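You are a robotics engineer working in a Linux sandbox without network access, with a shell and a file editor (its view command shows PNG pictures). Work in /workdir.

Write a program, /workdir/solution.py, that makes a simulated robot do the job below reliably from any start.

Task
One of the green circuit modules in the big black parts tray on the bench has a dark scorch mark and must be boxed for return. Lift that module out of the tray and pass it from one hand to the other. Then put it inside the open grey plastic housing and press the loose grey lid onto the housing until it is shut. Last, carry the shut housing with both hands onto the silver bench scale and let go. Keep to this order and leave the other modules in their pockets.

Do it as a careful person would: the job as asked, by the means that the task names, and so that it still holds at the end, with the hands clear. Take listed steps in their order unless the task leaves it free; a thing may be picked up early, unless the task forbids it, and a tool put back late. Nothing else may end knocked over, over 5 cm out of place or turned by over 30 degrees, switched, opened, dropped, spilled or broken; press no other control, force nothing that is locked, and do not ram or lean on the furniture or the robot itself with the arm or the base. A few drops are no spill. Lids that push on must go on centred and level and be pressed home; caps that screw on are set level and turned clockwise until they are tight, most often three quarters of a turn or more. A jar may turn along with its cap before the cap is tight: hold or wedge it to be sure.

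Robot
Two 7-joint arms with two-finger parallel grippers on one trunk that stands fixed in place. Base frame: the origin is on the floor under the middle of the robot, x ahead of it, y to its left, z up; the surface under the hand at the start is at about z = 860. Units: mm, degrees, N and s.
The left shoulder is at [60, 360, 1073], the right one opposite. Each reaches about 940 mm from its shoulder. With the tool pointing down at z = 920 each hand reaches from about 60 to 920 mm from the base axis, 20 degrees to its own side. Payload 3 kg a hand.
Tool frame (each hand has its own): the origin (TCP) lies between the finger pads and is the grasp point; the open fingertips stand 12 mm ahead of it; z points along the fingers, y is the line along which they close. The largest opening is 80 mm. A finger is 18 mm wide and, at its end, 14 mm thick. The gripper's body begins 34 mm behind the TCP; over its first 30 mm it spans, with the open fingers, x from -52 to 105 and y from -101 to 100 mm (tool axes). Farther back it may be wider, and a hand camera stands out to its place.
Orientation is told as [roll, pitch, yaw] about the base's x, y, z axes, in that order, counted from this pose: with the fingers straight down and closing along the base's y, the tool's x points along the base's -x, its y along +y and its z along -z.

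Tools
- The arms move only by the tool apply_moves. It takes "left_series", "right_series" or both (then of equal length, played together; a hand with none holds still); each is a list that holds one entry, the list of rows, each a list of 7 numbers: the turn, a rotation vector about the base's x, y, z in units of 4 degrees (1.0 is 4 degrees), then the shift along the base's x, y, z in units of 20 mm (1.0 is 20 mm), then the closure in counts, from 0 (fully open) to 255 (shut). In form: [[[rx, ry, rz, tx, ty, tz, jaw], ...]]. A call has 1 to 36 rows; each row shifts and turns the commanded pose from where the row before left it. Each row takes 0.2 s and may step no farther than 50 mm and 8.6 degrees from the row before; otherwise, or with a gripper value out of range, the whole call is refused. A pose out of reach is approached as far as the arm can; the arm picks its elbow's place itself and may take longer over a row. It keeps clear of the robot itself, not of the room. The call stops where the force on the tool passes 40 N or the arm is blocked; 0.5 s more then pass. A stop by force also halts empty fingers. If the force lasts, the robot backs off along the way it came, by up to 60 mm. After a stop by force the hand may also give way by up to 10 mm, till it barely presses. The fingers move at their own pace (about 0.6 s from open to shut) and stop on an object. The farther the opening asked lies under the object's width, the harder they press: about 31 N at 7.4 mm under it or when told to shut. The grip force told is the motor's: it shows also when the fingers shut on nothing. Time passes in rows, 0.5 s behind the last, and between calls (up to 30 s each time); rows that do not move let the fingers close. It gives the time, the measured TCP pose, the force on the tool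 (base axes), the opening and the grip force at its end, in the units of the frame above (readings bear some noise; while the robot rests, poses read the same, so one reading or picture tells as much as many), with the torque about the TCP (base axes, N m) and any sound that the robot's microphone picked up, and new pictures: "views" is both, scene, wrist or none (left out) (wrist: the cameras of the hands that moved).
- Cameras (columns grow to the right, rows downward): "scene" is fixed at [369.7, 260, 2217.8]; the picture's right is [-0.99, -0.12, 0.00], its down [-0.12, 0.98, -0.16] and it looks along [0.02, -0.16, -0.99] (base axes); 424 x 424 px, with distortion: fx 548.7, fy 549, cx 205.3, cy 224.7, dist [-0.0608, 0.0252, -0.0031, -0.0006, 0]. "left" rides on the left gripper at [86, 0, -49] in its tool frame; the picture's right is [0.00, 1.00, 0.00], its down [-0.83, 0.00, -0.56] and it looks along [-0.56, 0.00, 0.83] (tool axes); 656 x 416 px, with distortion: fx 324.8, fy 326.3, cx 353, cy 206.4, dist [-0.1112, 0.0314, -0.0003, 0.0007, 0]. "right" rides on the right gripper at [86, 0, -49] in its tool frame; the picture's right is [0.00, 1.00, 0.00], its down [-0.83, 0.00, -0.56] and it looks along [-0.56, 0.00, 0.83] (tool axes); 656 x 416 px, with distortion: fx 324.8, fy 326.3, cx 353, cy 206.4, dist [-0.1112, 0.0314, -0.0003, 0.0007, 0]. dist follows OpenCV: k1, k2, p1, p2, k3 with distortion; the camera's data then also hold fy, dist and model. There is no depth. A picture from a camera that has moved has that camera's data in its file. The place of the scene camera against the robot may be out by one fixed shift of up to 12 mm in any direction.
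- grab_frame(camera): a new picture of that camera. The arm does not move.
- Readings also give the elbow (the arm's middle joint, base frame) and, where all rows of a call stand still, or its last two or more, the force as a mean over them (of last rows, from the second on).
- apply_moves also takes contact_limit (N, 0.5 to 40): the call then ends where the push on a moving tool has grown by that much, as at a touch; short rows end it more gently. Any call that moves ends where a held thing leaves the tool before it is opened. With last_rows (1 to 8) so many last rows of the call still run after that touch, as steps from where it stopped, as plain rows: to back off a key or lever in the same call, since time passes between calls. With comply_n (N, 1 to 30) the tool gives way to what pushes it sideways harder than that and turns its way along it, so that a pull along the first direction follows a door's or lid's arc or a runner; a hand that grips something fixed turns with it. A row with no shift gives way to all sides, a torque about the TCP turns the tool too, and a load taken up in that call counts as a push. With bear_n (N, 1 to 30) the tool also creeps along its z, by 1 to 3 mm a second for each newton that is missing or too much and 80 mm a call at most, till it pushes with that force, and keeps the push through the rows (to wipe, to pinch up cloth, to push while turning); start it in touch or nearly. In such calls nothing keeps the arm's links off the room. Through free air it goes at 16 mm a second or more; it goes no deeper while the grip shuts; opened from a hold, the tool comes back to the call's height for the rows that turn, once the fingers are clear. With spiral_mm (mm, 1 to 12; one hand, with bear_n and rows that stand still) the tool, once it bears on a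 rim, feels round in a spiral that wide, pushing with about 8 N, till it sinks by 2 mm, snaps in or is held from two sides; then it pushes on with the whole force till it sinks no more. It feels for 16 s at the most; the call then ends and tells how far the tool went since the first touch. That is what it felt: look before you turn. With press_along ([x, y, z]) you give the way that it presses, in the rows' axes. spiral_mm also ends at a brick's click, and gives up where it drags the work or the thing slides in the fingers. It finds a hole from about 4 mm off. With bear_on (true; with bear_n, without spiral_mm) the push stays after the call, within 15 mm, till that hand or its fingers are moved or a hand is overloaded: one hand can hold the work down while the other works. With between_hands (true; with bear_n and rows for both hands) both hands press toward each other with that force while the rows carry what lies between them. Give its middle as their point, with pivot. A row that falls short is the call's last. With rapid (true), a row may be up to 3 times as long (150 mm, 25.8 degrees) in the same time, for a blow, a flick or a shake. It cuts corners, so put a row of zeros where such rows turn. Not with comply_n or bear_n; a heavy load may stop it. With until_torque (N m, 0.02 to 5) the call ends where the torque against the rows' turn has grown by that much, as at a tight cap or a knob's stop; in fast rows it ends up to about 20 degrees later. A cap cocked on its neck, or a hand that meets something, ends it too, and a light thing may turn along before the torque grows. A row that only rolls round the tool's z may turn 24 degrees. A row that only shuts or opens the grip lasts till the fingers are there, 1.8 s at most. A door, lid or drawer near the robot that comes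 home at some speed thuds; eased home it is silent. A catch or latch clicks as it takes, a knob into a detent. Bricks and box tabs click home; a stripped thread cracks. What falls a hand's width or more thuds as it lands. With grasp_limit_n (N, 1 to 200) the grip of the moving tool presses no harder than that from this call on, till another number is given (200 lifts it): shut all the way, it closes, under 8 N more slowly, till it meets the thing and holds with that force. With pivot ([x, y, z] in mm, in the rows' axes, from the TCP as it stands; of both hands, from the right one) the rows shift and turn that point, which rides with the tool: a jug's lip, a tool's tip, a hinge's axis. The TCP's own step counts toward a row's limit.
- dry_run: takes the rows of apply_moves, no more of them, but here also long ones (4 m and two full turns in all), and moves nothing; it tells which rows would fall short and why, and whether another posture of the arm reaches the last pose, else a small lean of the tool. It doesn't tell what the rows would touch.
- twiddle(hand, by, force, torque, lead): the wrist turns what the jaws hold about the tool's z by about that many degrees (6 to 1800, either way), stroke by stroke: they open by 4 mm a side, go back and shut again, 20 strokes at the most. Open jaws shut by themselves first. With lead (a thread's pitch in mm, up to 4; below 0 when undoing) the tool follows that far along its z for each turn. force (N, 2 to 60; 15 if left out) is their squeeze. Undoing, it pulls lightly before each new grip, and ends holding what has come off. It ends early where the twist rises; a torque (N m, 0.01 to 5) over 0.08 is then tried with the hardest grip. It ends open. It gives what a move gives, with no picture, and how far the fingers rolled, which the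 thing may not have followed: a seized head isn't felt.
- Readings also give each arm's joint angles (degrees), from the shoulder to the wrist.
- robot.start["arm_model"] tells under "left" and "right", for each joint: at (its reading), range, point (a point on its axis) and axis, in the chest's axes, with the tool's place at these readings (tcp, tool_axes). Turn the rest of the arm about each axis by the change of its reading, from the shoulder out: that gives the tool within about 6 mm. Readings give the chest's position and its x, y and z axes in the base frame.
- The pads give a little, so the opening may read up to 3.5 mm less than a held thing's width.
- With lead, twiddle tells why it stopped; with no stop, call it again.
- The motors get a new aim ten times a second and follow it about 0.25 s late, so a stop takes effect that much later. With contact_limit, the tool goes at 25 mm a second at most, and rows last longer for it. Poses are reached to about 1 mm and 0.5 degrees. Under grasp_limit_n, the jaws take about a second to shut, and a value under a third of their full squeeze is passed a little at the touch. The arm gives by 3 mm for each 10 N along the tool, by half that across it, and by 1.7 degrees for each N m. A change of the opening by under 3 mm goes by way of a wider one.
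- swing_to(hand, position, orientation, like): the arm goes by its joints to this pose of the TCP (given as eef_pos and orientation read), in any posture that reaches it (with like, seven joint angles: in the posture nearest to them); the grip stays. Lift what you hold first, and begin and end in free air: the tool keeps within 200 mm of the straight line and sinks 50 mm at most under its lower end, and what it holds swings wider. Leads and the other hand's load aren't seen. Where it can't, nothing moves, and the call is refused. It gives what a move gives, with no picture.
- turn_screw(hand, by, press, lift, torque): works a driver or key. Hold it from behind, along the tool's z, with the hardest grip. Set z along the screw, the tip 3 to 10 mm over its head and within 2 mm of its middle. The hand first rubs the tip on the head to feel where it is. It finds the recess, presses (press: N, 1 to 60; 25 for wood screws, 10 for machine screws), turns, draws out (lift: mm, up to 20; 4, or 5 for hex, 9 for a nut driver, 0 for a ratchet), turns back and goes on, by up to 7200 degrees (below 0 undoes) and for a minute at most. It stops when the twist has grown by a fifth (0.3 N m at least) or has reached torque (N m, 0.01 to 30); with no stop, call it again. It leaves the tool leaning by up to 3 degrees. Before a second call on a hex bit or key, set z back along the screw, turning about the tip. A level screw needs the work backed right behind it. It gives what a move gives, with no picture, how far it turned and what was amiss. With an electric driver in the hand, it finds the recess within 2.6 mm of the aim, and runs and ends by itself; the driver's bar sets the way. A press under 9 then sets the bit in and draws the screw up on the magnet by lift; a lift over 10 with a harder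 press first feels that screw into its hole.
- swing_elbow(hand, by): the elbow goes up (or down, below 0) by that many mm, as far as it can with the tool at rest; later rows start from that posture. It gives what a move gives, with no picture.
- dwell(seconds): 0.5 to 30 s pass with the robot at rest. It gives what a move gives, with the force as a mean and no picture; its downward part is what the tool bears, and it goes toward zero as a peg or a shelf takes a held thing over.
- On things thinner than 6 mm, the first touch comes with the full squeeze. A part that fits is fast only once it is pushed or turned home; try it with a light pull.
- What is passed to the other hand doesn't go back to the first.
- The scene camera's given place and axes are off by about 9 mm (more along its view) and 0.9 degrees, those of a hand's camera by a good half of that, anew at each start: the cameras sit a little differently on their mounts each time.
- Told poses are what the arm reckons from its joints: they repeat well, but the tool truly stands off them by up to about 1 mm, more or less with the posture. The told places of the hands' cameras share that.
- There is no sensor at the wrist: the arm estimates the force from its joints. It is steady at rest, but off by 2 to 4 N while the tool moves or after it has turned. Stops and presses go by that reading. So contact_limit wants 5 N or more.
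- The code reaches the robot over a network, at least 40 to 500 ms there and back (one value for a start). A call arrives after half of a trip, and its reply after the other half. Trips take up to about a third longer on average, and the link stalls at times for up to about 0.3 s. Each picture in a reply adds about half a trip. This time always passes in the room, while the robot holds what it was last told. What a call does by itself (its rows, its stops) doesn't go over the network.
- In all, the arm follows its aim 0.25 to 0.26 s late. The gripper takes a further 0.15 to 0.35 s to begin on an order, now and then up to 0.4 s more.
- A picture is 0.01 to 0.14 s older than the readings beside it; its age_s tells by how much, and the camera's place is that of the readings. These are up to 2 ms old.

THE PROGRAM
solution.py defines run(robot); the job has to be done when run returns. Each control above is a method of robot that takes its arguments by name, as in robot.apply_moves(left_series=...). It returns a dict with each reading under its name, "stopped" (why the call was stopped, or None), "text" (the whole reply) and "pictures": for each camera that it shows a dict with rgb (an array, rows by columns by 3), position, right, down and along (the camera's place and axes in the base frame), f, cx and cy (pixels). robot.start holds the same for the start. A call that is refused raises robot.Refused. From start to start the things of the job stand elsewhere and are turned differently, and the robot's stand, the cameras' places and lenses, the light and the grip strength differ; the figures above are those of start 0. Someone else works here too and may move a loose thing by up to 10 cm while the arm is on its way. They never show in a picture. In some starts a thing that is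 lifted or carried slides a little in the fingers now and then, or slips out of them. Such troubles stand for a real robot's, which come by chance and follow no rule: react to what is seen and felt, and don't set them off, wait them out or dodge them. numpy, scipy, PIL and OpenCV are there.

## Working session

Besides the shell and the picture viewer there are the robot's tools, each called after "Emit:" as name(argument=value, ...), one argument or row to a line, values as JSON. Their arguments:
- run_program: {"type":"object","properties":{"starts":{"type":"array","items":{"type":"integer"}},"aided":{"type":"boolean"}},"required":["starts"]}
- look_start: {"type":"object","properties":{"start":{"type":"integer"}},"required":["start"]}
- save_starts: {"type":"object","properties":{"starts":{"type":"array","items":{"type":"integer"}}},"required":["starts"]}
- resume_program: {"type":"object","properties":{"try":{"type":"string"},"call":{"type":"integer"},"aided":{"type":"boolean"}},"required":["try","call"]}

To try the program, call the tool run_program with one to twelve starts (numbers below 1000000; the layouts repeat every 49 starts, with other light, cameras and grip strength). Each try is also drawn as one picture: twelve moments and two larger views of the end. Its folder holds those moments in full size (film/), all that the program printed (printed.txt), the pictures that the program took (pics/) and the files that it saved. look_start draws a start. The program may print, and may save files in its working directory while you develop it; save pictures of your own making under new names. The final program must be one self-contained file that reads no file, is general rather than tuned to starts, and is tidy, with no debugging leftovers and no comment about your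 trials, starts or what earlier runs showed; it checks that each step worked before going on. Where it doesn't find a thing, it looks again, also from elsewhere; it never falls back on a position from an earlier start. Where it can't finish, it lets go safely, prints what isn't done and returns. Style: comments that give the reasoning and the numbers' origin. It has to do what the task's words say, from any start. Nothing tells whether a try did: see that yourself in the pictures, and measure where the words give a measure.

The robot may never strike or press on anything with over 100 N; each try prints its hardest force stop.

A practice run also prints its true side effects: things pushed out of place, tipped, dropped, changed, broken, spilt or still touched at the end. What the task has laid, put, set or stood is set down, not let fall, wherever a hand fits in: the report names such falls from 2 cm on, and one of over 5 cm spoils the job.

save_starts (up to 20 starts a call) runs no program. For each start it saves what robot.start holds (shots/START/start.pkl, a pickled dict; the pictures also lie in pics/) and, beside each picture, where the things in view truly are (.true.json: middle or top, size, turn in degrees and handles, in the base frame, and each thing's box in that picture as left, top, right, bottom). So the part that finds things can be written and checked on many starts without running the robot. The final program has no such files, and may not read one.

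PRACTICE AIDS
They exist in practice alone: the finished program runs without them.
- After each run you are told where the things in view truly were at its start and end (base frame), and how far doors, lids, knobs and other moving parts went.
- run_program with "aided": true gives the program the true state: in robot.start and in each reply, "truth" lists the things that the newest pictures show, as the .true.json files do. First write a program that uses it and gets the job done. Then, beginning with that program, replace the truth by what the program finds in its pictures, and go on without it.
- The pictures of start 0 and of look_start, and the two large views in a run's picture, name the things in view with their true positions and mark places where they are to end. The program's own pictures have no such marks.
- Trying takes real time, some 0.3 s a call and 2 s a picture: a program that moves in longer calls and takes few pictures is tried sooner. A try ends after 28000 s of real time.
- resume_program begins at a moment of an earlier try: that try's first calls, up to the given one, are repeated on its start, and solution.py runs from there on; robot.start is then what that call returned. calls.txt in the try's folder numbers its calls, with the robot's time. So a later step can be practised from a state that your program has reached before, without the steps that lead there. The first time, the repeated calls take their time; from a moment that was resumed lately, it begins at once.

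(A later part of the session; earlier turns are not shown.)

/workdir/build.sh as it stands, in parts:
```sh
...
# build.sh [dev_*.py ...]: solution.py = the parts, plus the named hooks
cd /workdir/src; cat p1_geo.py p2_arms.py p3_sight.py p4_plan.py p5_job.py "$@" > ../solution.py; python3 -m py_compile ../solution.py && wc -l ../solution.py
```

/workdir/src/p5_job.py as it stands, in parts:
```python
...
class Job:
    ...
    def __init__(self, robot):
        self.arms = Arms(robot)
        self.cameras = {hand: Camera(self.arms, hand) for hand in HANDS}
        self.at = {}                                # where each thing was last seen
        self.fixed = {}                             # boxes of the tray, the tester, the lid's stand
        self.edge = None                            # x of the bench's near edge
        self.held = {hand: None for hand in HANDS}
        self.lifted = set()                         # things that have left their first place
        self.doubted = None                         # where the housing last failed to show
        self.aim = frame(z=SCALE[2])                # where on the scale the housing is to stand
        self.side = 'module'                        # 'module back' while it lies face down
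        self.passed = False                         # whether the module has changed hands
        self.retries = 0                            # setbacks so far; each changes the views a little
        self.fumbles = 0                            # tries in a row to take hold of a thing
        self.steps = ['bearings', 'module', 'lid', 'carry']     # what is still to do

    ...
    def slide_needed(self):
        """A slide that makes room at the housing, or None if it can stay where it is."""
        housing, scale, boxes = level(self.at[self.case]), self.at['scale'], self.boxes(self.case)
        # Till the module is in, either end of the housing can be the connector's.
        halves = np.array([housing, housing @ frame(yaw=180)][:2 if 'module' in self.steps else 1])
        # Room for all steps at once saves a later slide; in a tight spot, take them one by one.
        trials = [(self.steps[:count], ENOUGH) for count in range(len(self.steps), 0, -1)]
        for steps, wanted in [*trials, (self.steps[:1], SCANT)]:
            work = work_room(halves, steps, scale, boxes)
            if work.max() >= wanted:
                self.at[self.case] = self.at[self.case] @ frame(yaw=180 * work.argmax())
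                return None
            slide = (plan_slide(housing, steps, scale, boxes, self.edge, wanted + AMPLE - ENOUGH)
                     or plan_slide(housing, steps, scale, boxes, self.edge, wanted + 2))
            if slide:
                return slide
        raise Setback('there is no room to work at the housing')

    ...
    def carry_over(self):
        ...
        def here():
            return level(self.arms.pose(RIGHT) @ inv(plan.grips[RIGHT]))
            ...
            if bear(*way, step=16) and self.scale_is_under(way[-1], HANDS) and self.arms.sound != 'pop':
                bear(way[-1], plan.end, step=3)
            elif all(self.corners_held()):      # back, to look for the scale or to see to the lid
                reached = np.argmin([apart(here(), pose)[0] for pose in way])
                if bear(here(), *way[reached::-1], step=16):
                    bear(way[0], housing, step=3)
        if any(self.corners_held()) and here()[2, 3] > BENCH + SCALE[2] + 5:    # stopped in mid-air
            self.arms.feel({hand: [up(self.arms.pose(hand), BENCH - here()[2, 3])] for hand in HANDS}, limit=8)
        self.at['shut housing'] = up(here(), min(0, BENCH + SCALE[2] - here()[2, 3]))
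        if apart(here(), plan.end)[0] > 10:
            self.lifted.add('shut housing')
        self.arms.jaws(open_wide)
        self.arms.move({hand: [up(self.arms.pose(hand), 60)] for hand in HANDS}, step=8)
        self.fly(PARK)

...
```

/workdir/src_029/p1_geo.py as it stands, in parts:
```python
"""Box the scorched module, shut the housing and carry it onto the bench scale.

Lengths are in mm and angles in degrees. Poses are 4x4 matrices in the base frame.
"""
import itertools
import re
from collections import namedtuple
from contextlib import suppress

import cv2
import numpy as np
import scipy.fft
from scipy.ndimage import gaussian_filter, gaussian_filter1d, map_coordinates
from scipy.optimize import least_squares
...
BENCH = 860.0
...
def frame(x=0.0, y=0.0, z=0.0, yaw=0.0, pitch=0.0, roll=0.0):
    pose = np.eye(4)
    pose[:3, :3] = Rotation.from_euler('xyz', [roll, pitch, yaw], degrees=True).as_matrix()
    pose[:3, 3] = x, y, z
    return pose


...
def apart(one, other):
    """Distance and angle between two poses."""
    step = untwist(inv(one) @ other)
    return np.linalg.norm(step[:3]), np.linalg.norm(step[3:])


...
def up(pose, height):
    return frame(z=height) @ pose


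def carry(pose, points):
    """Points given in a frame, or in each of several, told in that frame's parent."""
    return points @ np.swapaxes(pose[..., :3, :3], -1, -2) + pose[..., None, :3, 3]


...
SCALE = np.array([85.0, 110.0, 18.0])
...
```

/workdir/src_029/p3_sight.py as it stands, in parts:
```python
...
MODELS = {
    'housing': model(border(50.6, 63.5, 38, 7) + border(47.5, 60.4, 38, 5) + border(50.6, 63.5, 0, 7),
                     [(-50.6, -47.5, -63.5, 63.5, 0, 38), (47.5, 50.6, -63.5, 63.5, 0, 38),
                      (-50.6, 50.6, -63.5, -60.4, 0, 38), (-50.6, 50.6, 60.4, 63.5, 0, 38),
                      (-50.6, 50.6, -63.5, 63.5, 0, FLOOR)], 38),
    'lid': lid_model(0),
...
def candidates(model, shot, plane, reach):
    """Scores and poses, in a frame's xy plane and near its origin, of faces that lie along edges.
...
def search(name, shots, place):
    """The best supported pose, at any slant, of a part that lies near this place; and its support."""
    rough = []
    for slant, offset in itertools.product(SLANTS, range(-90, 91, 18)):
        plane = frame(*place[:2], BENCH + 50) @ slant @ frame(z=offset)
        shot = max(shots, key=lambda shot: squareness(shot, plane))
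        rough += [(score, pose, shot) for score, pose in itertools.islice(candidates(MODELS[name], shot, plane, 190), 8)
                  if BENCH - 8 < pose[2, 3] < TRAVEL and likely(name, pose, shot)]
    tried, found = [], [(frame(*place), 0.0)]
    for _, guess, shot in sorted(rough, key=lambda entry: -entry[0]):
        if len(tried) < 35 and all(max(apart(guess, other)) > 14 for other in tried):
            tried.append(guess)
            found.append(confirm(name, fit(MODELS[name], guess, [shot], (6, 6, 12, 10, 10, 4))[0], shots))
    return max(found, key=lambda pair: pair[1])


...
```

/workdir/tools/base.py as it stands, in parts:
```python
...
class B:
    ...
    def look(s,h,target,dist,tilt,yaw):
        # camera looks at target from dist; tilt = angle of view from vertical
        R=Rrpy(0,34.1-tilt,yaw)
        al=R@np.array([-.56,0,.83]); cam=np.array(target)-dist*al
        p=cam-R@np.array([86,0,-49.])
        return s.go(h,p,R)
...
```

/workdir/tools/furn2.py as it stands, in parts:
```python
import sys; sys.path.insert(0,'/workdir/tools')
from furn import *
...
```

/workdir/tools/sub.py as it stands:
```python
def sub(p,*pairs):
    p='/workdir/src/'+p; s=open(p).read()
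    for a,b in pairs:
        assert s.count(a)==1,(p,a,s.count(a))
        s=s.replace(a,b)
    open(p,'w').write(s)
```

```bash
cd /workdir; cat > /tmp/e2.py <<'EOF'
import sys; sys.path.insert(0,'/workdir/tools')
from sub import sub
sub('p1_geo.py',
('''"""Box the scorched module, shut the housing and carry it onto the bench scale.

Lengths are in mm and angles in degrees. Poses are 4x4 matrices in the base frame.
''','''"""Box the scorched module, shut the housing and carry it onto the bench scale.

There is no depth, so things are found by fitting models of their edges to the hand cameras'
pictures. The lid fits within a millimetre; hence each camera's place on its mount is measured first.
The left hand lifts the module by its connector, and the right takes it over and lays it in the
housing. The right hand puts the lid on and presses it home. The shut housing is too wide for the
jaws, so each hand pinches one of its corners for the carry.

Each step ends with a check by sight, touch or sound. A failed check raises a Setback, after which
the step is taken up again from a fresh look.

Lengths are in mm and angles in degrees. Poses are 4x4 matrices in the base frame.
'''))
sub('p3_sight.py',
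("""        rough += [(score, pose, shot) for score, pose in itertools.islice(candidates(MODELS[name], shot, plane, 190), 8)
""","""        peaks = itertools.islice(candidates(MODELS[name], shot, plane, 190), 8)
        rough += [(score, pose, shot) for score, pose in peaks
"""))
sub('p5_job.py',
("""        trials = [(self.steps""","""        demands = [(self.steps"""),
("""in [*trials, (self""","""in [*demands, (self"""),
("""# things that have left their first place""","""# things that were taken up, and may now lie anyhow"""),
("""        self.at['shut housing'] = up(here(), min(0, BENCH + SCALE[2] - here()[2, 3]))
        if apart(here(), plan.end)[0] > 10:
""","""        housing = here()
        self.at['shut housing'] = up(housing, min(0, BENCH + SCALE[2] - housing[2, 3]))
        if apart(housing, plan.end)[0] > 10:        # broken off, so it may have fallen
"""))
EOF
python3 /tmp/e2.py; ./build.sh; awk 'length>116' solution.py; cp solution.py /workdir/view/solution_v1.txt; md5sum solution.py
```

```text
1727 ../solution.py
8cca1fb885852c634af95681a7a5c31a  solution.py
```

Emit:
run_program(
  starts=[300,301,302,303,304,305,306,307,308,309,310,311],
)

```text
start 300: the program ran to its end; ended at 483 s after 184 calls; force stops 0; side effects: none; picture: runs/032_start300/film.png
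truly, at the start (base frame, mm): scorched control module middle [734.0, 81.0, 924.0], turned 0.0 degrees; module housing middle [489.0, 42.0, 879.0], turned -94.0 degrees; bench scale middle [504.0, 331.0, 869.0], turned 156.0 degrees; housing lid middle [500.0, -180.0, 913.0], turned -90.0 degrees; green test button middle [695.0, 417.0, 921.0], slid to -0.0 (shut 0.0, open 4.0); bench scale tare button middle [488.0, 432.0, 879.0], slid to -0.0 (shut 0.0, open 2.0); duct tape middle [480.0, -180.0, 884.0], turned -90.0 degrees; control module middle [734.0, -240.0, 924.0], turned 0.0 degrees; control module middle [734.0, -399.0, 924.0], turned 0.0 degrees; tester power switch middle [695.0, 575.0, 927.0], turned to 0.0 degrees (shut 0.0, open 90.0); yellow lot label middle [652.0, 106.0, 906.0], turned -90.0 degrees; tester lid middle [846.0, 495.0, 963.0], turned to 0.0 degrees (shut 0.0, open 100.0); control module middle [837.0, -79.0, 924.0], turned 0.0 degrees; sprung test probes middle [835.0, 494.0, 935.0], slid to -0.0 (shut 0.0, open 5.0); control module middle [836.0, -399.0, 924.0], turned 0.0 degrees; control module middle [941.0, -240.0, 924.0], turned 0.0 degrees
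truly, at the end (base frame, mm): scorched control module middle [505.0, 333.0, 897.0], turned -56.0 degrees; module housing middle [507.0, 333.0, 897.0], turned -55.0 degrees; bench scale middle [504.0, 331.0, 869.0], turned 156.0 degrees; bench scale tare button middle [488.0, 432.0, 879.0], slid to -0.0 (shut 0.0, open 2.0); housing lid middle [507.0, 333.0, 914.0], turned -55.0 degrees; tester power switch middle [695.0, 575.0, 927.0], turned to 0.0 degrees (shut 0.0, open 90.0); green test button middle [695.0, 417.0, 921.0], slid to -0.0 (shut 0.0, open 4.0); control module middle [734.0, -399.0, 924.0], turned 0.0 degrees; duct tape middle [480.0, -180.0, 884.0], turned -90.0 degrees; control module middle [734.0, -240.0, 924.0], turned 0.0 degrees
truly, parts that move: green test button slides from 0 (shut) to 4 (open) mm: -0 at the start, -0 to -0 on the way, -0 at the end; bench scale tare button slides from 0 (shut) to 2 (open) mm: -0 at the start, -0 to -0 on the way, -0 at the end; tester power switch turns from 0 (shut) to 90 (open) degrees: 0 at the start, 0 to 0 on the way, 0 at the end; tester lid turns from 0 (shut) to 100 (open) degrees: 0 at the start, 0 to 0 on the way, 0 at the end; sprung test probes slides from 0 (shut) to 5 (open) mm: -0 at the start, -0 to -0 on the way, -0 at the end; right bench drawer slides from 0 (shut) to 220 (open) mm: 0 at the start, 0 to 0 on the way, 0 at the end; middle bench drawer slides from 0 (shut) to 220 (open) mm: 0 at the start, 0 to 0 on the way, 0 at the end
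Setback: the left hand has missed the housing
Setback: a move was stopped (stopped in row 3 (left hand): the held thing left the tool; the commanded pose is now the measured one)

start 301: the program ran to its end; ended at 357 s after 141 calls; force stops 0; side effects: none; picture: runs/032_start301/film.png
truly, at the start (base frame, mm): scorched control module middle [684.0, 262.0, 924.0], turned 0.0 degrees; module housing middle [384.0, 99.0, 879.0], turned 53.0 degrees; bench scale middle [383.0, 368.0, 869.0], turned 177.0 degrees; housing lid middle [450.0, -130.0, 913.0], turned -90.0 degrees; green test button middle [645.0, 467.0, 921.0], slid to -0.0 (shut 0.0, open 4.0); duct tape middle [430.0, -130.0, 884.0], turned -90.0 degrees; control module middle [684.0, -59.0, 924.0], turned 0.0 degrees; bench scale tare button middle [332.0, 457.0, 879.0], slid to -0.0 (shut 0.0, open 2.0); yellow lot label middle [602.0, 287.0, 906.0], turned -90.0 degrees; tester power switch middle [645.0, 625.0, 927.0], turned to 0.0 degrees (shut 0.0, open 90.0); tester lid middle [796.0, 545.0, 963.0], turned to 0.0 degrees (shut 0.0, open 100.0); control module middle [684.0, -218.0, 924.0], turned 0.0 degrees; sprung test probes middle [785.0, 544.0, 935.0], slid to -0.0 (shut 0.0, open 5.0); control module middle [787.0, 102.0, 924.0], turned 0.0 degrees
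truly, at the end (base frame, mm): scorched control module middle [384.0, 366.0, 897.0], turned 55.0 degrees; module housing middle [385.0, 369.0, 897.0], turned 55.0 degrees; bench scale middle [383.0, 368.0, 869.0], turned 177.0 degrees; housing lid middle [385.0, 369.0, 914.0], turned 54.0 degrees; bench scale tare button middle [332.0, 457.0, 879.0], slid to -0.0 (shut 0.0, open 2.0); green test button middle [645.0, 467.0, 921.0], slid to -0.0 (shut 0.0, open 4.0); tester power switch middle [645.0, 625.0, 927.0], turned to 0.0 degrees (shut 0.0, open 90.0); yellow lot label middle [602.0, 287.0, 906.0], turned -90.0 degrees; tester lid middle [796.0, 545.0, 963.0], turned to 0.0 degrees (shut 0.0, open 100.0); sprung test probes middle [785.0, 544.0, 935.0], slid to -0.0 (shut 0.0, open 5.0); control module middle [684.0, -218.0, 924.0], turned 0.0 degrees; duct tape middle [430.0, -130.0, 884.0], turned -90.0 degrees
truly, parts that move: green test button slides from 0 (shut) to 4 (open) mm: -0 at the start, -0 to -0 on the way, -0 at the end; bench scale tare button slides from 0 (shut) to 2 (open) mm: -0 at the start, -0 to -0 on the way, -0 at the end; tester power switch turns from 0 (shut) to 90 (open) degrees: 0 at the start, 0 to 0 on the way, 0 at the end; tester lid turns from 0 (shut) to 100 (open) degrees: 0 at the start, 0 to 0 on the way, 0 at the end; sprung test probes slides from 0 (shut) to 5 (open) mm: -0 at the start, -0 to -0 on the way, -0 at the end; right bench drawer slides from 0 (shut) to 220 (open) mm: 0 at the start, 0 to 0 on the way, 0 at the end

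start 302: the program ran to its end; ended at 780 s after 264 calls; force stops 0; side effects: none; picture: runs/032_start302/film.png
truly, at the start (base frame, mm): scorched control module middle [769.0, 120.0, 924.0], turned 0.0 degrees; module housing middle [402.0, -62.0, 879.0], turned -8.0 degrees; bench scale middle [478.0, 330.0, 869.0], turned 164.0 degrees; housing lid middle [500.0, -230.0, 913.0], turned -90.0 degrees; duct tape middle [480.0, -230.0, 884.0], turned -90.0 degrees; yellow lot label middle [687.0, 145.0, 906.0], turned -90.0 degrees; control module middle [769.0, -201.0, 924.0], turned 0.0 degrees; green test button middle [695.0, 367.0, 921.0], slid to -0.0 (shut 0.0, open 4.0); control module middle [769.0, -360.0, 924.0], turned 0.0 degrees; bench scale tare button middle [448.0, 427.0, 879.0], slid to -0.0 (shut 0.0, open 2.0); control module middle [872.0, -40.0, 924.0], turned 0.0 degrees; control module middle [871.0, -360.0, 924.0], turned 0.0 degrees; tester power switch middle [695.0, 525.0, 927.0], turned to 0.0 degrees (shut 0.0, open 90.0); tester lid middle [846.0, 445.0, 963.0], turned to 0.0 degrees (shut 0.0, open 100.0)
truly, at the end (base frame, mm): scorched control module middle [482.0, 329.0, 897.0], turned 172.0 degrees; module housing middle [481.0, 328.0, 897.0], turned -9.0 degrees; bench scale middle [478.0, 330.0, 869.0], turned 164.0 degrees; bench scale tare button middle [448.0, 427.0, 879.0], slid to -0.0 (shut 0.0, open 2.0); housing lid middle [481.0, 328.0, 914.0], turned 171.0 degrees; tester power switch middle [695.0, 525.0, 927.0], turned to 0.0 degrees (shut 0.0, open 90.0); duct tape middle [480.0, -230.0, 884.0], turned -90.0 degrees; green test button middle [695.0, 367.0, 921.0], slid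 to -0.0 (shut 0.0, open 4.0); control module middle [769.0, -360.0, 924.0], turned 0.0 degrees
truly, parts that move: green test button slides from 0 (shut) to 4 (open) mm: -0 at the start, -0 to -0 on the way, -0 at the end; bench scale tare button slides from 0 (shut) to 2 (open) mm: -0 at the start, -0 to -0 on the way, -0 at the end; tester power switch turns from 0 (shut) to 90 (open) degrees: 0 at the start, 0 to 0 on the way, 0 at the end; tester lid turns from 0 (shut) to 100 (open) degrees: 0 at the start, 0 to 0 on the way, 0 at the end; right bench drawer slides from 0 (shut) to 220 (open) mm: 0 at the start, 0 to 0 on the way, 0 at the end; sprung test probes slides from 0 (shut) to 5 (open) mm: -0 at the start, -0 to -0 on the way, -0 at the end
Setback: a move was stopped (stopped in row 7 (left hand): the held thing left the tool; the commanded pose is now the measured one)
Setback: a move was stopped (stopped in row 24 (left hand): the held thing left the tool; the commanded pose is now the measured one)
Setback: the module has slipped out of the left hand
Setback: the module met the housing on its way in

start 303: the program ran to its end; ended at 382 s after 140 calls; force stops 0; side effects: none; picture: runs/032_start303/film.png
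truly, at the start (base frame, mm): scorched control module middle [724.0, 170.0, 924.0], turned 0.0 degrees; module housing middle [451.0, 55.0, 879.0], turned 49.0 degrees; bench scale middle [481.0, 320.0, 869.0], turned -152.0 degrees; control module middle [724.0, -151.0, 924.0], turned 0.0 degrees; control module middle [724.0, -310.0, 924.0], turned 0.0 degrees; housing lid middle [450.0, -180.0, 913.0], turned -90.0 degrees; green test button middle [645.0, 417.0, 921.0], slid to -0.0 (shut 0.0, open 4.0); yellow lot label middle [642.0, 195.0, 906.0], turned -90.0 degrees; duct tape middle [430.0, -180.0, 884.0], turned -90.0 degrees; control module middle [826.0, -310.0, 924.0], turned 0.0 degrees; bench scale tare button middle [392.0, 370.0, 879.0], slid to -0.0 (shut 0.0, open 2.0); control module middle [827.0, 10.0, 924.0], turned 0.0 degrees; control module middle [931.0, -151.0, 924.0], turned 0.0 degrees; tester lid middle [796.0, 495.0, 963.0], turned to 0.0 degrees (shut 0.0, open 100.0); tester power switch middle [645.0, 575.0, 927.0], turned to 0.0 degrees (shut 0.0, open 90.0); control module middle [930.0, -311.0, 924.0], turned 0.0 degrees
truly, at the end (base frame, mm): scorched control module middle [486.0, 324.0, 897.0], turned 51.0 degrees; module housing middle [484.0, 325.0, 897.0], turned 51.0 degrees; bench scale middle [481.0, 320.0, 869.0], turned -152.0 degrees; bench scale tare button middle [392.0, 370.0, 879.0], slid to -0.0 (shut 0.0, open 2.0); housing lid middle [484.0, 325.0, 915.0], turned 51.0 degrees; tester power switch middle [645.0, 575.0, 927.0], turned to 0.0 degrees (shut 0.0, open 90.0); green test button middle [645.0, 417.0, 921.0], slid to -0.0 (shut 0.0, open 4.0); duct tape middle [430.0, -180.0, 884.0], turned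 -90.0 degrees; control module middle [724.0, -310.0, 924.0], turned 0.0 degrees; tester lid middle [796.0, 495.0, 963.0], turned to 0.0 degrees (shut 0.0, open 100.0); sprung test probes middle [785.0, 494.0, 935.0], slid to -0.0 (shut 0.0, open 5.0)
truly, parts that move: green test button slides from 0 (shut) to 4 (open) mm: -0 at the start, -0 to -0 on the way, -0 at the end; bench scale tare button slides from 0 (shut) to 2 (open) mm: -0 at the start, -0 to -0 on the way, -0 at the end; tester lid turns from 0 (shut) to 100 (open) degrees: 0 at the start, 0 to 0 on the way, 0 at the end; tester power switch turns from 0 (shut) to 90 (open) degrees: 0 at the start, 0 to 0 on the way, 0 at the end; sprung test probes slides from 0 (shut) to 5 (open) mm: -0 at the start, -0 to -0 on the way, -0 at the end; middle bench drawer slides from 0 (shut) to 220 (open) mm: 0 at the start, 0 to 0 on the way, 0 at the end

start 304: the program ran to its end; ended at 407 s after 153 calls; force stops 0; side effects: none; picture: runs/032_start304/film.png
truly, at the start (base frame, mm): scorched control module middle [653.0, 170.0, 924.0], turned 0.0 degrees; module housing middle [408.0, 123.0, 879.0], turned -75.0 degrees; bench scale middle [417.0, 348.0, 869.0], turned -97.0 degrees; control module middle [653.0, -151.0, 924.0], turned 0.0 degrees; housing lid middle [450.0, -180.0, 913.0], turned -90.0 degrees; yellow lot label middle [571.0, 195.0, 906.0], turned -90.0 degrees; duct tape middle [430.0, -180.0, 884.0], turned -90.0 degrees; green test button middle [645.0, 417.0, 921.0], slid to -0.0 (shut 0.0, open 4.0); control module middle [756.0, 10.0, 924.0], turned 0.0 degrees; control module middle [653.0, -310.0, 924.0], turned 0.0 degrees; control module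 middle [755.0, -310.0, 924.0], turned 0.0 degrees; control module middle [860.0, -151.0, 924.0], turned 0.0 degrees; tester power switch middle [645.0, 575.0, 927.0], turned to 0.0 degrees (shut 0.0, open 90.0); bench parts tray middle [859.0, -70.0, 912.0], turned 0.0 degrees; tester lid middle [796.0, 495.0, 963.0], turned to 0.0 degrees (shut 0.0, open 100.0)
truly, at the end (base frame, mm): scorched control module middle [414.0, 350.0, 897.0], turned -75.0 degrees; module housing middle [416.0, 350.0, 897.0], turned -76.0 degrees; bench scale middle [417.0, 348.0, 869.0], turned -97.0 degrees; housing lid middle [416.0, 350.0, 914.0], turned -76.0 degrees; green test button middle [645.0, 417.0, 921.0], slid to -0.0 (shut 0.0, open 4.0); bench scale tare button middle [325.0, 304.0, 879.0], slid to -0.0 (shut 0.0, open 2.0); control module middle [653.0, -310.0, 924.0], turned 0.0 degrees; duct tape middle [430.0, -180.0, 884.0], turned -90.0 degrees; tester lid middle [796.0, 495.0, 963.0], turned to 0.0 degrees (shut 0.0, open 100.0); yellow lot label middle [571.0, 195.0, 906.0], turned -90.0 degrees; control module middle [755.0, -310.0, 924.0], turned 0.0 degrees
truly, parts that move: green test button slides from 0 (shut) to 4 (open) mm: -0 at the start, -0 to -0 on the way, -0 at the end; tester power switch turns from 0 (shut) to 90 (open) degrees: 0 at the start, 0 to 0 on the way, 0 at the end; tester lid turns from 0 (shut) to 100 (open) degrees: 0 at the start, 0 to 0 on the way, 0 at the end; bench scale tare button slides from 0 (shut) to 2 (open) mm: -0 at the start, -0 to -0 on the way, -0 at the end; sprung test probes slides from 0 (shut) to 5 (open) mm: -0 at the start, -0 to -0 on the way, -0 at the end; right bench drawer slides from 0 (shut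) to 220 (open) mm: 0 at the start, 0 to 0 on the way, 0 at the end; middle bench drawer slides from 0 (shut) to 220 (open) mm: 0 at the start, 0 to 0 on the way, 0 at the end
Setback: the left hand has missed the housing

start 305: the program ran to its end; ended at 349 s after 138 calls; force stops 0; side effects: none; picture: runs/032_start305/film.png
truly, at the start (base frame, mm): scorched control module middle [727.0, 170.0, 924.0], turned 0.0 degrees; module housing middle [500.0, 75.0, 879.0], turned 145.0 degrees; bench scale middle [468.0, 350.0, 869.0], turned 102.0 degrees; green test button middle [645.0, 417.0, 921.0], slid to -0.0 (shut 0.0, open 4.0); bench scale tare button middle [541.0, 422.0, 879.0], slid to -0.0 (shut 0.0, open 2.0); yellow lot label middle [645.0, 195.0, 906.0], turned -90.0 degrees; housing lid middle [450.0, -180.0, 913.0], turned -90.0 degrees; tester lid middle [796.0, 495.0, 963.0], turned to 0.0 degrees (shut 0.0, open 100.0); tester power switch middle [645.0, 575.0, 927.0], turned to 0.0 degrees (shut 0.0, open 90.0); sprung test probes middle [785.0, 494.0, 935.0], slid to -0.0 (shut 0.0, open 5.0); duct tape middle [430.0, -180.0, 884.0], turned -90.0 degrees; control module middle [727.0, -151.0, 924.0], turned 0.0 degrees; control module middle [727.0, -310.0, 924.0], turned 0.0 degrees; control module middle [829.0, -310.0, 924.0], turned 0.0 degrees; control module middle [933.0, 169.0, 924.0], turned 0.0 degrees; control module middle [830.0, 10.0, 924.0], turned 0.0 degrees
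truly, at the end (base frame, mm): scorched control module middle [471.0, 354.0, 897.0], turned 143.0 degrees; module housing middle [470.0, 354.0, 897.0], turned 142.0 degrees; bench scale middle [468.0, 350.0, 869.0], turned 102.0 degrees; housing lid middle [470.0, 354.0, 914.0], turned 142.0 degrees; bench scale tare button middle [541.0, 422.0, 879.0], slid to -0.0 (shut 0.0, open 2.0); tester power switch middle [645.0, 575.0, 927.0], turned to 0.0 degrees (shut 0.0, open 90.0); green test button middle [645.0, 417.0, 921.0], slid to -0.0 (shut 0.0, open 4.0); duct tape middle [430.0, -180.0, 884.0], turned -90.0 degrees; tester lid middle [796.0, 495.0, 963.0], turned to 0.0 degrees (shut 0.0, open 100.0); sprung test probes middle [785.0, 494.0, 935.0], slid to -0.0 (shut 0.0, open 5.0); control module middle [727.0, -310.0, 924.0], turned 0.0 degrees
truly, parts that move: green test button slides from 0 (shut) to 4 (open) mm: -0 at the start, -0 to -0 on the way, -0 at the end; bench scale tare button slides from 0 (shut) to 2 (open) mm: -0 at the start, -0 to -0 on the way, -0 at the end; tester lid turns from 0 (shut) to 100 (open) degrees: 0 at the start, 0 to 0 on the way, 0 at the end; tester power switch turns from 0 (shut) to 90 (open) degrees: 0 at the start, 0 to 0 on the way, 0 at the end; sprung test probes slides from 0 (shut) to 5 (open) mm: -0 at the start, -0 to -0 on the way, -0 at the end; right bench drawer slides from 0 (shut) to 220 (open) mm: 0 at the start, 0 to 0 on the way, 0 at the end

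start 306: the program ran to its end; ended at 365 s after 139 calls; force stops 0; side effects: none; picture: runs/032_start306/film.png
truly, at the start (base frame, mm): scorched control module middle [684.0, 80.0, 924.0], turned 0.0 degrees; module housing middle [386.0, 42.0, 879.0], turned 153.0 degrees; bench scale middle [471.0, 406.0, 869.0], turned 18.0 degrees; bench scale tare button middle [550.0, 341.0, 879.0], slid to -0.0 (shut 0.0, open 2.0); green test button middle [645.0, 367.0, 921.0], slid to -0.0 (shut 0.0, open 4.0); yellow lot label middle [602.0, 105.0, 906.0], turned -90.0 degrees; housing lid middle [450.0, -230.0, 913.0], turned -90.0 degrees; control module middle [684.0, -241.0, 924.0], turned 0.0 degrees; duct tape middle [430.0, -230.0, 884.0], turned -90.0 degrees; tester power switch middle [645.0, 525.0, 927.0], turned to 0.0 degrees (shut 0.0, open 90.0); control module middle [787.0, -80.0, 924.0], turned 0.0 degrees; tester lid middle [796.0, 445.0, 963.0], turned to 0.0 degrees (shut 0.0, open 100.0); sprung test probes middle [785.0, 444.0, 935.0], slid to -0.0 (shut 0.0, open 5.0); control module middle [684.0, -400.0, 924.0], turned 0.0 degrees
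truly, at the end (base frame, mm): scorched control module middle [464.0, 408.0, 897.0], turned 139.0 degrees; module housing middle [460.0, 408.0, 897.0], turned 138.0 degrees; bench scale middle [471.0, 406.0, 869.0], turned 18.0 degrees; housing lid middle [460.0, 408.0, 914.0], turned 138.0 degrees; tester power switch middle [645.0, 525.0, 927.0], turned to 0.0 degrees (shut 0.0, open 90.0); bench scale tare button middle [550.0, 341.0, 879.0], slid to -0.0 (shut 0.0, open 2.0); green test button middle [645.0, 367.0, 921.0], slid to -0.0 (shut 0.0, open 4.0); control module middle [684.0, -400.0, 924.0], turned 0.0 degrees; duct tape middle [430.0, -230.0, 884.0], turned -90.0 degrees; tester lid middle [796.0, 445.0, 963.0], turned to 0.0 degrees (shut 0.0, open 100.0); sprung test probes middle [785.0, 444.0, 935.0], slid to -0.0 (shut 0.0, open 5.0); control module middle [684.0, -241.0, 924.0], turned 0.0 degrees; control module middle [786.0, -400.0, 924.0], turned 0.0 degrees
truly, parts that move: bench scale tare button slides from 0 (shut) to 2 (open) mm: -0 at the start, -0 to -0 on the way, -0 at the end; green test button slides from 0 (shut) to 4 (open) mm: -0 at the start, -0 to -0 on the way, -0 at the end; tester power switch turns from 0 (shut) to 90 (open) degrees: 0 at the start, 0 to 0 on the way, 0 at the end; tester lid turns from 0 (shut) to 100 (open) degrees: 0 at the start, 0 to 0 on the way, 0 at the end; sprung test probes slides from 0 (shut) to 5 (open) mm: -0 at the start, -0 to -0 on the way, -0 at the end; right bench drawer slides from 0 (shut) to 220 (open) mm: 0 at the start, 0 to 0 on the way, 0 at the end

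start 307: the program ran to its end; ended at 346 s after 137 calls; force stops 0; side effects: none; picture: runs/032_start307/film.png
truly, at the start (base frame, mm): scorched control module middle [684.0, 132.0, 924.0], turned 0.0 degrees; module housing middle [432.0, 47.0, 879.0], turned 30.0 degrees; bench scale middle [411.0, 244.0, 869.0], turned -90.0 degrees; housing lid middle [450.0, -130.0, 913.0], turned -90.0 degrees; control module middle [684.0, -189.0, 924.0], turned 0.0 degrees; yellow lot label middle [602.0, 157.0, 906.0], turned -90.0 degrees; green test button middle [645.0, 467.0, 921.0], slid to -0.0 (shut 0.0, open 4.0); duct tape middle [430.0, -130.0, 884.0], turned -90.0 degrees; control module middle [787.0, -28.0, 924.0], turned 0.0 degrees; control module middle [684.0, -348.0, 924.0], turned 0.0 degrees; tester lid middle [796.0, 545.0, 963.0], turned to 0.0 degrees (shut 0.0, open 100.0); sprung test probes middle [784.0, 545.0, 935.0], slid to -0.0 (shut 0.0, open 5.0); control module middle [786.0, -348.0, 924.0], turned 0.0 degrees; control module middle [890.0, 131.0, 924.0], turned 0.0 degrees; tester power switch middle [645.0, 625.0, 927.0], turned to 0.0 degrees (shut 0.0, open 90.0); bench scale tare button middle [325.0, 190.0, 879.0], slid to -0.0 (shut 0.0, open 2.0)
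truly, at the end (base frame, mm): scorched control module middle [414.0, 246.0, 897.0], turned -150.0 degrees; module housing middle [413.0, 244.0, 897.0], turned 31.0 degrees; bench scale middle [411.0, 244.0, 869.0], turned -90.0 degrees; green test button middle [645.0, 467.0, 921.0], slid to -0.0 (shut 0.0, open 4.0); housing lid middle [413.0, 244.0, 914.0], turned -149.0 degrees; control module middle [684.0, -348.0, 924.0], turned 0.0 degrees; tester lid middle [796.0, 545.0, 963.0], turned to 0.0 degrees (shut 0.0, open 100.0); bench scale tare button middle [325.0, 190.0, 879.0], slid to -0.0 (shut 0.0, open 2.0); duct tape middle [430.0, -130.0, 884.0], turned -90.0 degrees; control module middle [786.0, -348.0, 924.0], turned 0.0 degrees; control module middle [684.0, -189.0, 924.0], turned 0.0 degrees
truly, parts that move: green test button slides from 0 (shut) to 4 (open) mm: -0 at the start, -0 to -0 on the way, -0 at the end; tester lid turns from 0 (shut) to 100 (open) degrees: 0 at the start, 0 to 0 on the way, 0 at the end; sprung test probes slides from 0 (shut) to 5 (open) mm: -0 at the start, -0 to -0 on the way, -0 at the end; tester power switch turns from 0 (shut) to 90 (open) degrees: 0 at the start, 0 to 0 on the way, 0 at the end; bench scale tare button slides from 0 (shut) to 2 (open) mm: -0 at the start, -0 to -0 on the way, -0 at the end; right bench drawer slides from 0 (shut) to 220 (open) mm: 0 at the start, 0 to 0 on the way, 0 at the end

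start 308: the program ran to its end; ended at 440 s after 168 calls; force stops 0; side effects: none; picture: runs/032_start308/film.png
truly, at the start (base frame, mm): scorched control module middle [634.0, 170.0, 924.0], turned 0.0 degrees; module housing middle [428.0, 77.0, 879.0], turned -30.0 degrees; bench scale middle [390.0, 300.0, 869.0], turned -90.0 degrees; control module middle [634.0, -151.0, 924.0], turned 0.0 degrees; control module middle [737.0, 10.0, 924.0], turned 0.0 degrees; housing lid middle [450.0, -180.0, 913.0], turned -90.0 degrees; yellow lot label middle [552.0, 195.0, 906.0], turned -90.0 degrees; control module middle [634.0, -310.0, 924.0], turned 0.0 degrees; green test button middle [645.0, 417.0, 921.0], slid to -0.0 (shut 0.0, open 4.0); control module middle [841.0, -151.0, 924.0], turned 0.0 degrees; bench scale tare button middle [304.0, 245.0, 879.0], slid to -0.0 (shut 0.0, open 2.0); control module middle [736.0, -310.0, 924.0], turned 0.0 degrees; bench parts tray middle [840.0, -70.0, 912.0], turned 0.0 degrees; control module middle [840.0, -311.0, 924.0], turned 0.0 degrees; tester power switch middle [645.0, 575.0, 927.0], turned to 0.0 degrees (shut 0.0, open 90.0); control module middle [943.0, -151.0, 924.0], turned 0.0 degrees
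truly, at the end (base frame, mm): scorched control module middle [389.0, 299.0, 897.0], turned 147.0 degrees; module housing middle [385.0, 298.0, 897.0], turned -33.0 degrees; bench scale middle [390.0, 300.0, 869.0], turned -90.0 degrees; tester power switch middle [645.0, 575.0, 927.0], turned to 0.0 degrees (shut 0.0, open 90.0); housing lid middle [385.0, 298.0, 914.0], turned 147.0 degrees; green test button middle [645.0, 417.0, 921.0], slid to -0.0 (shut 0.0, open 4.0); control module middle [634.0, -310.0, 924.0], turned 0.0 degrees; bench scale tare button middle [304.0, 245.0, 879.0], slid to -0.0 (shut 0.0, open 2.0); duct tape middle [430.0, -180.0, 884.0], turned -90.0 degrees; tester lid middle [796.0, 495.0, 963.0], turned to 0.0 degrees (shut 0.0, open 100.0); sprung test probes middle [785.0, 494.0, 935.0], slid to -0.0 (shut 0.0, open 5.0); yellow lot label middle [552.0, 195.0, 906.0], turned -90.0 degrees; control module middle [736.0, -310.0, 924.0], turned 0.0 degrees
truly, parts that move: green test button slides from 0 (shut) to 4 (open) mm: -0 at the start, -0 to -0 on the way, -0 at the end; bench scale tare button slides from 0 (shut) to 2 (open) mm: -0 at the start, -0 to -0 on the way, -0 at the end; tester power switch turns from 0 (shut) to 90 (open) degrees: 0 at the start, 0 to 0 on the way, 0 at the end; tester lid turns from 0 (shut) to 100 (open) degrees: 0 at the start, 0 to 0 on the way, 0 at the end; right bench drawer slides from 0 (shut) to 220 (open) mm: 0 at the start, 0 to 0 on the way, 0 at the end; sprung test probes slides from 0 (shut) to 5 (open) mm: -0 at the start, -0 to -0 on the way, -0 at the end
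Setback: the fingers met something on their way to the housing
Setback: a move was stopped (stopped in row 2 (left hand): the held thing left the tool; the commanded pose is now the measured one)

start 309: the program ran to its end; ended at 379 s after 136 calls; force stops 0; side effects: none; picture: runs/032_start309/film.png
truly, at the start (base frame, mm): scorched control module middle [640.0, 220.0, 924.0], turned 0.0 degrees; module housing middle [364.0, 50.0, 879.0], turned 127.0 degrees; bench scale middle [397.0, 253.0, 869.0], turned 93.0 degrees; control module middle [640.0, -101.0, 924.0], turned 0.0 degrees; control module middle [640.0, -260.0, 924.0], turned 0.0 degrees; housing lid middle [450.0, -130.0, 913.0], turned -90.0 degrees; control module middle [742.0, -260.0, 924.0], turned 0.0 degrees; duct tape middle [430.0, -130.0, 884.0], turned -90.0 degrees; green test button middle [645.0, 467.0, 921.0], slid to -0.0 (shut 0.0, open 4.0); yellow lot label middle [558.0, 245.0, 906.0], turned -90.0 degrees; control module middle [743.0, 60.0, 924.0], turned 0.0 degrees; control module middle [847.0, -101.0, 924.0], turned 0.0 degrees; bench scale tare button middle [480.0, 313.0, 879.0], slid to -0.0 (shut 0.0, open 2.0); control module middle [846.0, -261.0, 924.0], turned 0.0 degrees; tester lid middle [796.0, 545.0, 963.0], turned to 0.0 degrees (shut 0.0, open 100.0); sprung test probes middle [784.0, 545.0, 935.0], slid to -0.0 (shut 0.0, open 5.0)
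truly, at the end (base frame, mm): scorched control module middle [398.0, 254.0, 897.0], turned -54.0 degrees; module housing middle [399.0, 256.0, 897.0], turned 126.0 degrees; bench scale middle [397.0, 253.0, 869.0], turned 93.0 degrees; green test button middle [645.0, 467.0, 921.0], slid to -0.0 (shut 0.0, open 4.0); tester power switch middle [645.0, 625.0, 927.0], turned to 0.0 degrees (shut 0.0, open 90.0); bench scale tare button middle [480.0, 313.0, 879.0], slid to -0.0 (shut 0.0, open 2.0); housing lid middle [399.0, 256.0, 914.0], turned -54.0 degrees; yellow lot label middle [558.0, 245.0, 906.0], turned -90.0 degrees; control module middle [640.0, -260.0, 924.0], turned 0.0 degrees; tester lid middle [796.0, 545.0, 963.0], turned to 0.0 degrees (shut 0.0, open 100.0); duct tape middle [430.0, -130.0, 884.0], turned -90.0 degrees; control module middle [742.0, -260.0, 924.0], turned 0.0 degrees
truly, parts that move: green test button slides from 0 (shut) to 4 (open) mm: -0 at the start, -0 to -0 on the way, -0 at the end; bench scale tare button slides from 0 (shut) to 2 (open) mm: -0 at the start, -0 to -0 on the way, -0 at the end; tester lid turns from 0 (shut) to 100 (open) degrees: 0 at the start, 0 to 0 on the way, 0 at the end; sprung test probes slides from 0 (shut) to 5 (open) mm: -0 at the start, -0 to -0 on the way, -0 at the end; tester power switch turns from 0 (shut) to 90 (open) degrees: 0 at the start, 0 to 0 on the way, 0 at the end; right bench drawer slides from 0 (shut) to 220 (open) mm: 0 at the start, 0 to 0 on the way, 0 at the end

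start 310: the program ran to its end; ended at 362 s after 137 calls; force stops 0; side effects: none; picture: runs/032_start310/film.png
truly, at the start (base frame, mm): scorched control module middle [633.0, 120.0, 924.0], turned 0.0 degrees; module housing middle [359.0, 107.0, 879.0], turned 15.0 degrees; bench scale middle [419.0, 423.0, 869.0], turned -122.0 degrees; control module middle [633.0, -201.0, 924.0], turned 0.0 degrees; control module middle [736.0, -40.0, 924.0], turned 0.0 degrees; green test button middle [645.0, 367.0, 921.0], slid to -0.0 (shut 0.0, open 4.0); housing lid middle [450.0, -230.0, 913.0], turned -90.0 degrees; tester power switch middle [645.0, 525.0, 927.0], turned to 0.0 degrees (shut 0.0, open 90.0); duct tape middle [430.0, -230.0, 884.0], turned -90.0 degrees; control module middle [633.0, -360.0, 924.0], turned 0.0 degrees; control module middle [840.0, -201.0, 924.0], turned 0.0 degrees; bench scale tare button middle [317.0, 422.0, 879.0], slid to -0.0 (shut 0.0, open 2.0); bench parts tray middle [839.0, -120.0, 912.0], turned 0.0 degrees; control module middle [735.0, -360.0, 924.0], turned 0.0 degrees; tester lid middle [796.0, 445.0, 963.0], turned to 0.0 degrees (shut 0.0, open 100.0); yellow lot label middle [551.0, 145.0, 906.0], turned -90.0 degrees
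truly, at the end (base frame, mm): scorched control module middle [423.0, 427.0, 897.0], turned -164.0 degrees; module housing middle [420.0, 424.0, 897.0], turned 16.0 degrees; bench scale middle [419.0, 423.0, 869.0], turned -122.0 degrees; housing lid middle [420.0, 424.0, 914.0], turned -165.0 degrees; bench scale tare button middle [317.0, 422.0, 879.0], slid to -0.0 (shut 0.0, open 2.0); tester power switch middle [645.0, 525.0, 927.0], turned to 0.0 degrees (shut 0.0, open 90.0); control module middle [633.0, -360.0, 924.0], turned 0.0 degrees; green test button middle [645.0, 367.0, 921.0], slid to -0.0 (shut 0.0, open 4.0); duct tape middle [430.0, -230.0, 884.0], turned -90.0 degrees; control module middle [735.0, -360.0, 924.0], turned 0.0 degrees; tester lid middle [796.0, 445.0, 963.0], turned to 0.0 degrees (shut 0.0, open 100.0); control module middle [633.0, -201.0, 924.0], turned 0.0 degrees
truly, parts that move: green test button slides from 0 (shut) to 4 (open) mm: -0 at the start, -0 to -0 on the way, -0 at the end; tester power switch turns from 0 (shut) to 90 (open) degrees: 0 at the start, 0 to 0 on the way, 0 at the end; bench scale tare button slides from 0 (shut) to 2 (open) mm: -0 at the start, -0 to -0 on the way, -0 at the end; tester lid turns from 0 (shut) to 100 (open) degrees: 0 at the start, 0 to 0 on the way, 0 at the end; sprung test probes slides from 0 (shut) to 5 (open) mm: -0 at the start, -0 to -0 on the way, -0 at the end; right bench drawer slides from 0 (shut) to 220 (open) mm: 0 at the start, 0 to 0 on the way, 0 at the end; middle bench drawer slides from 0 (shut) to 220 (open) mm: 0 at the start, 0 to 0 on the way, 0 at the end

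start 311: the program ran to its end; ended at 445 s after 161 calls; force stops 0; side effects: none; picture: runs/032_start311/film.png
truly, at the start (base frame, mm): scorched control module middle [626.0, 70.0, 924.0], turned 0.0 degrees; module housing middle [379.0, -17.0, 879.0], turned 32.0 degrees; bench scale middle [382.0, 200.0, 869.0], turned -90.0 degrees; control module middle [626.0, -251.0, 924.0], turned 0.0 degrees; green test button middle [645.0, 317.0, 921.0], slid to -0.0 (shut 0.0, open 4.0); control module middle [626.0, -410.0, 924.0], turned 0.0 degrees; control module middle [728.0, -410.0, 924.0], turned 0.0 degrees; housing lid middle [450.0, -280.0, 913.0], turned -90.0 degrees; yellow lot label middle [544.0, 95.0, 906.0], turned -90.0 degrees; control module middle [833.0, -251.0, 924.0], turned 0.0 degrees; tester power switch middle [645.0, 475.0, 927.0], turned to 0.0 degrees (shut 0.0, open 90.0); duct tape middle [430.0, -280.0, 884.0], turned -90.0 degrees; control module middle [832.0, -411.0, 924.0], turned 0.0 degrees; tester lid middle [796.0, 395.0, 963.0], turned to 0.0 degrees (shut 0.0, open 100.0); control module middle [729.0, -90.0, 924.0], turned 0.0 degrees; sprung test probes middle [785.0, 394.0, 935.0], slid to -0.0 (shut 0.0, open 5.0)
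truly, at the end (base frame, mm): scorched control module middle [382.0, 204.0, 897.0], turned -153.0 degrees; module housing middle [381.0, 201.0, 897.0], turned 26.0 degrees; bench scale middle [382.0, 200.0, 869.0], turned -90.0 degrees; control module middle [626.0, -410.0, 924.0], turned 0.0 degrees; tester power switch middle [645.0, 475.0, 927.0], turned to 0.0 degrees (shut 0.0, open 90.0); duct tape middle [430.0, -280.0, 884.0], turned -90.0 degrees; green test button middle [645.0, 317.0, 921.0], slid to -0.0 (shut 0.0, open 4.0); control module middle [728.0, -410.0, 924.0], turned 0.0 degrees; control module middle [626.0, -251.0, 924.0], turned 0.0 degrees; housing lid middle [381.0, 201.0, 914.0], turned -155.0 degrees; tester lid middle [796.0, 395.0, 963.0], turned to 0.0 degrees (shut 0.0, open 100.0)
truly, parts that move: green test button slides from 0 (shut) to 4 (open) mm: -0 at the start, -0 to -0 on the way, -0 at the end; tester power switch turns from 0 (shut) to 90 (open) degrees: 0 at the start, 0 to 0 on the way, 0 at the end; tester lid turns from 0 (shut) to 100 (open) degrees: 0 at the start, 0 to 0 on the way, 0 at the end; sprung test probes slides from 0 (shut) to 5 (open) mm: -0 at the start, -0 to -0 on the way, -0 at the end; bench scale tare button slides from 0 (shut) to 2 (open) mm: -0 at the start, -0 to -0 on the way, -0 at the end; middle bench drawer slides from 0 (shut) to 220 (open) mm: 0 at the start, 0 to 0 on the way, 0 at the end; right bench drawer slides from 0 (shut) to 220 (open) mm: 0 at the start, 0 to 0 on the way, 0 at the end
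Setback: a move was stopped (stopped in row 7 (left hand): the held thing left the tool; the commanded pose is now the measured one)
```

```bash
cd /workdir; ls runs/032_start302 runs/032_start302/film; ls runs/032_start302/pics | wc -l; ls runs/032_start302/pics | tail -6; python3 - <<'EOF'
import cv2,glob,numpy as np
ims=[]
for s in range(300,312):
    f=sorted(glob.glob(f'/workdir/runs/032_start{s}/pics/*left.png'))[-1]
    im=cv2.resize(cv2.imread(f),(492,312),interpolation=cv2.INTER_AREA); cv2.putText(im,str(s),(5,22),0,0.7,(0,0,255),2); ims.append(im)
cv2.imwrite('/workdir/view/end032.png',np.vstack([np.hstack(ims[i:i+3]) for i in range(0,12,3)]))
EOF
```

```text
runs/032_start302:
calls.txt
film
film.png
pics
printed.txt
solution.py

runs/032_start302/film:
00_0s.png
01_28s.png
02_76s.png
03_129s.png
04_157s.png
05_197s.png
06_260s.png
07_364s.png
08_429s.png
09_555s.png
10_658s.png
11_780s.png
166
291_right.json
291_right.png
300_left.json
300_left.png
301_left.json
301_left.png
```

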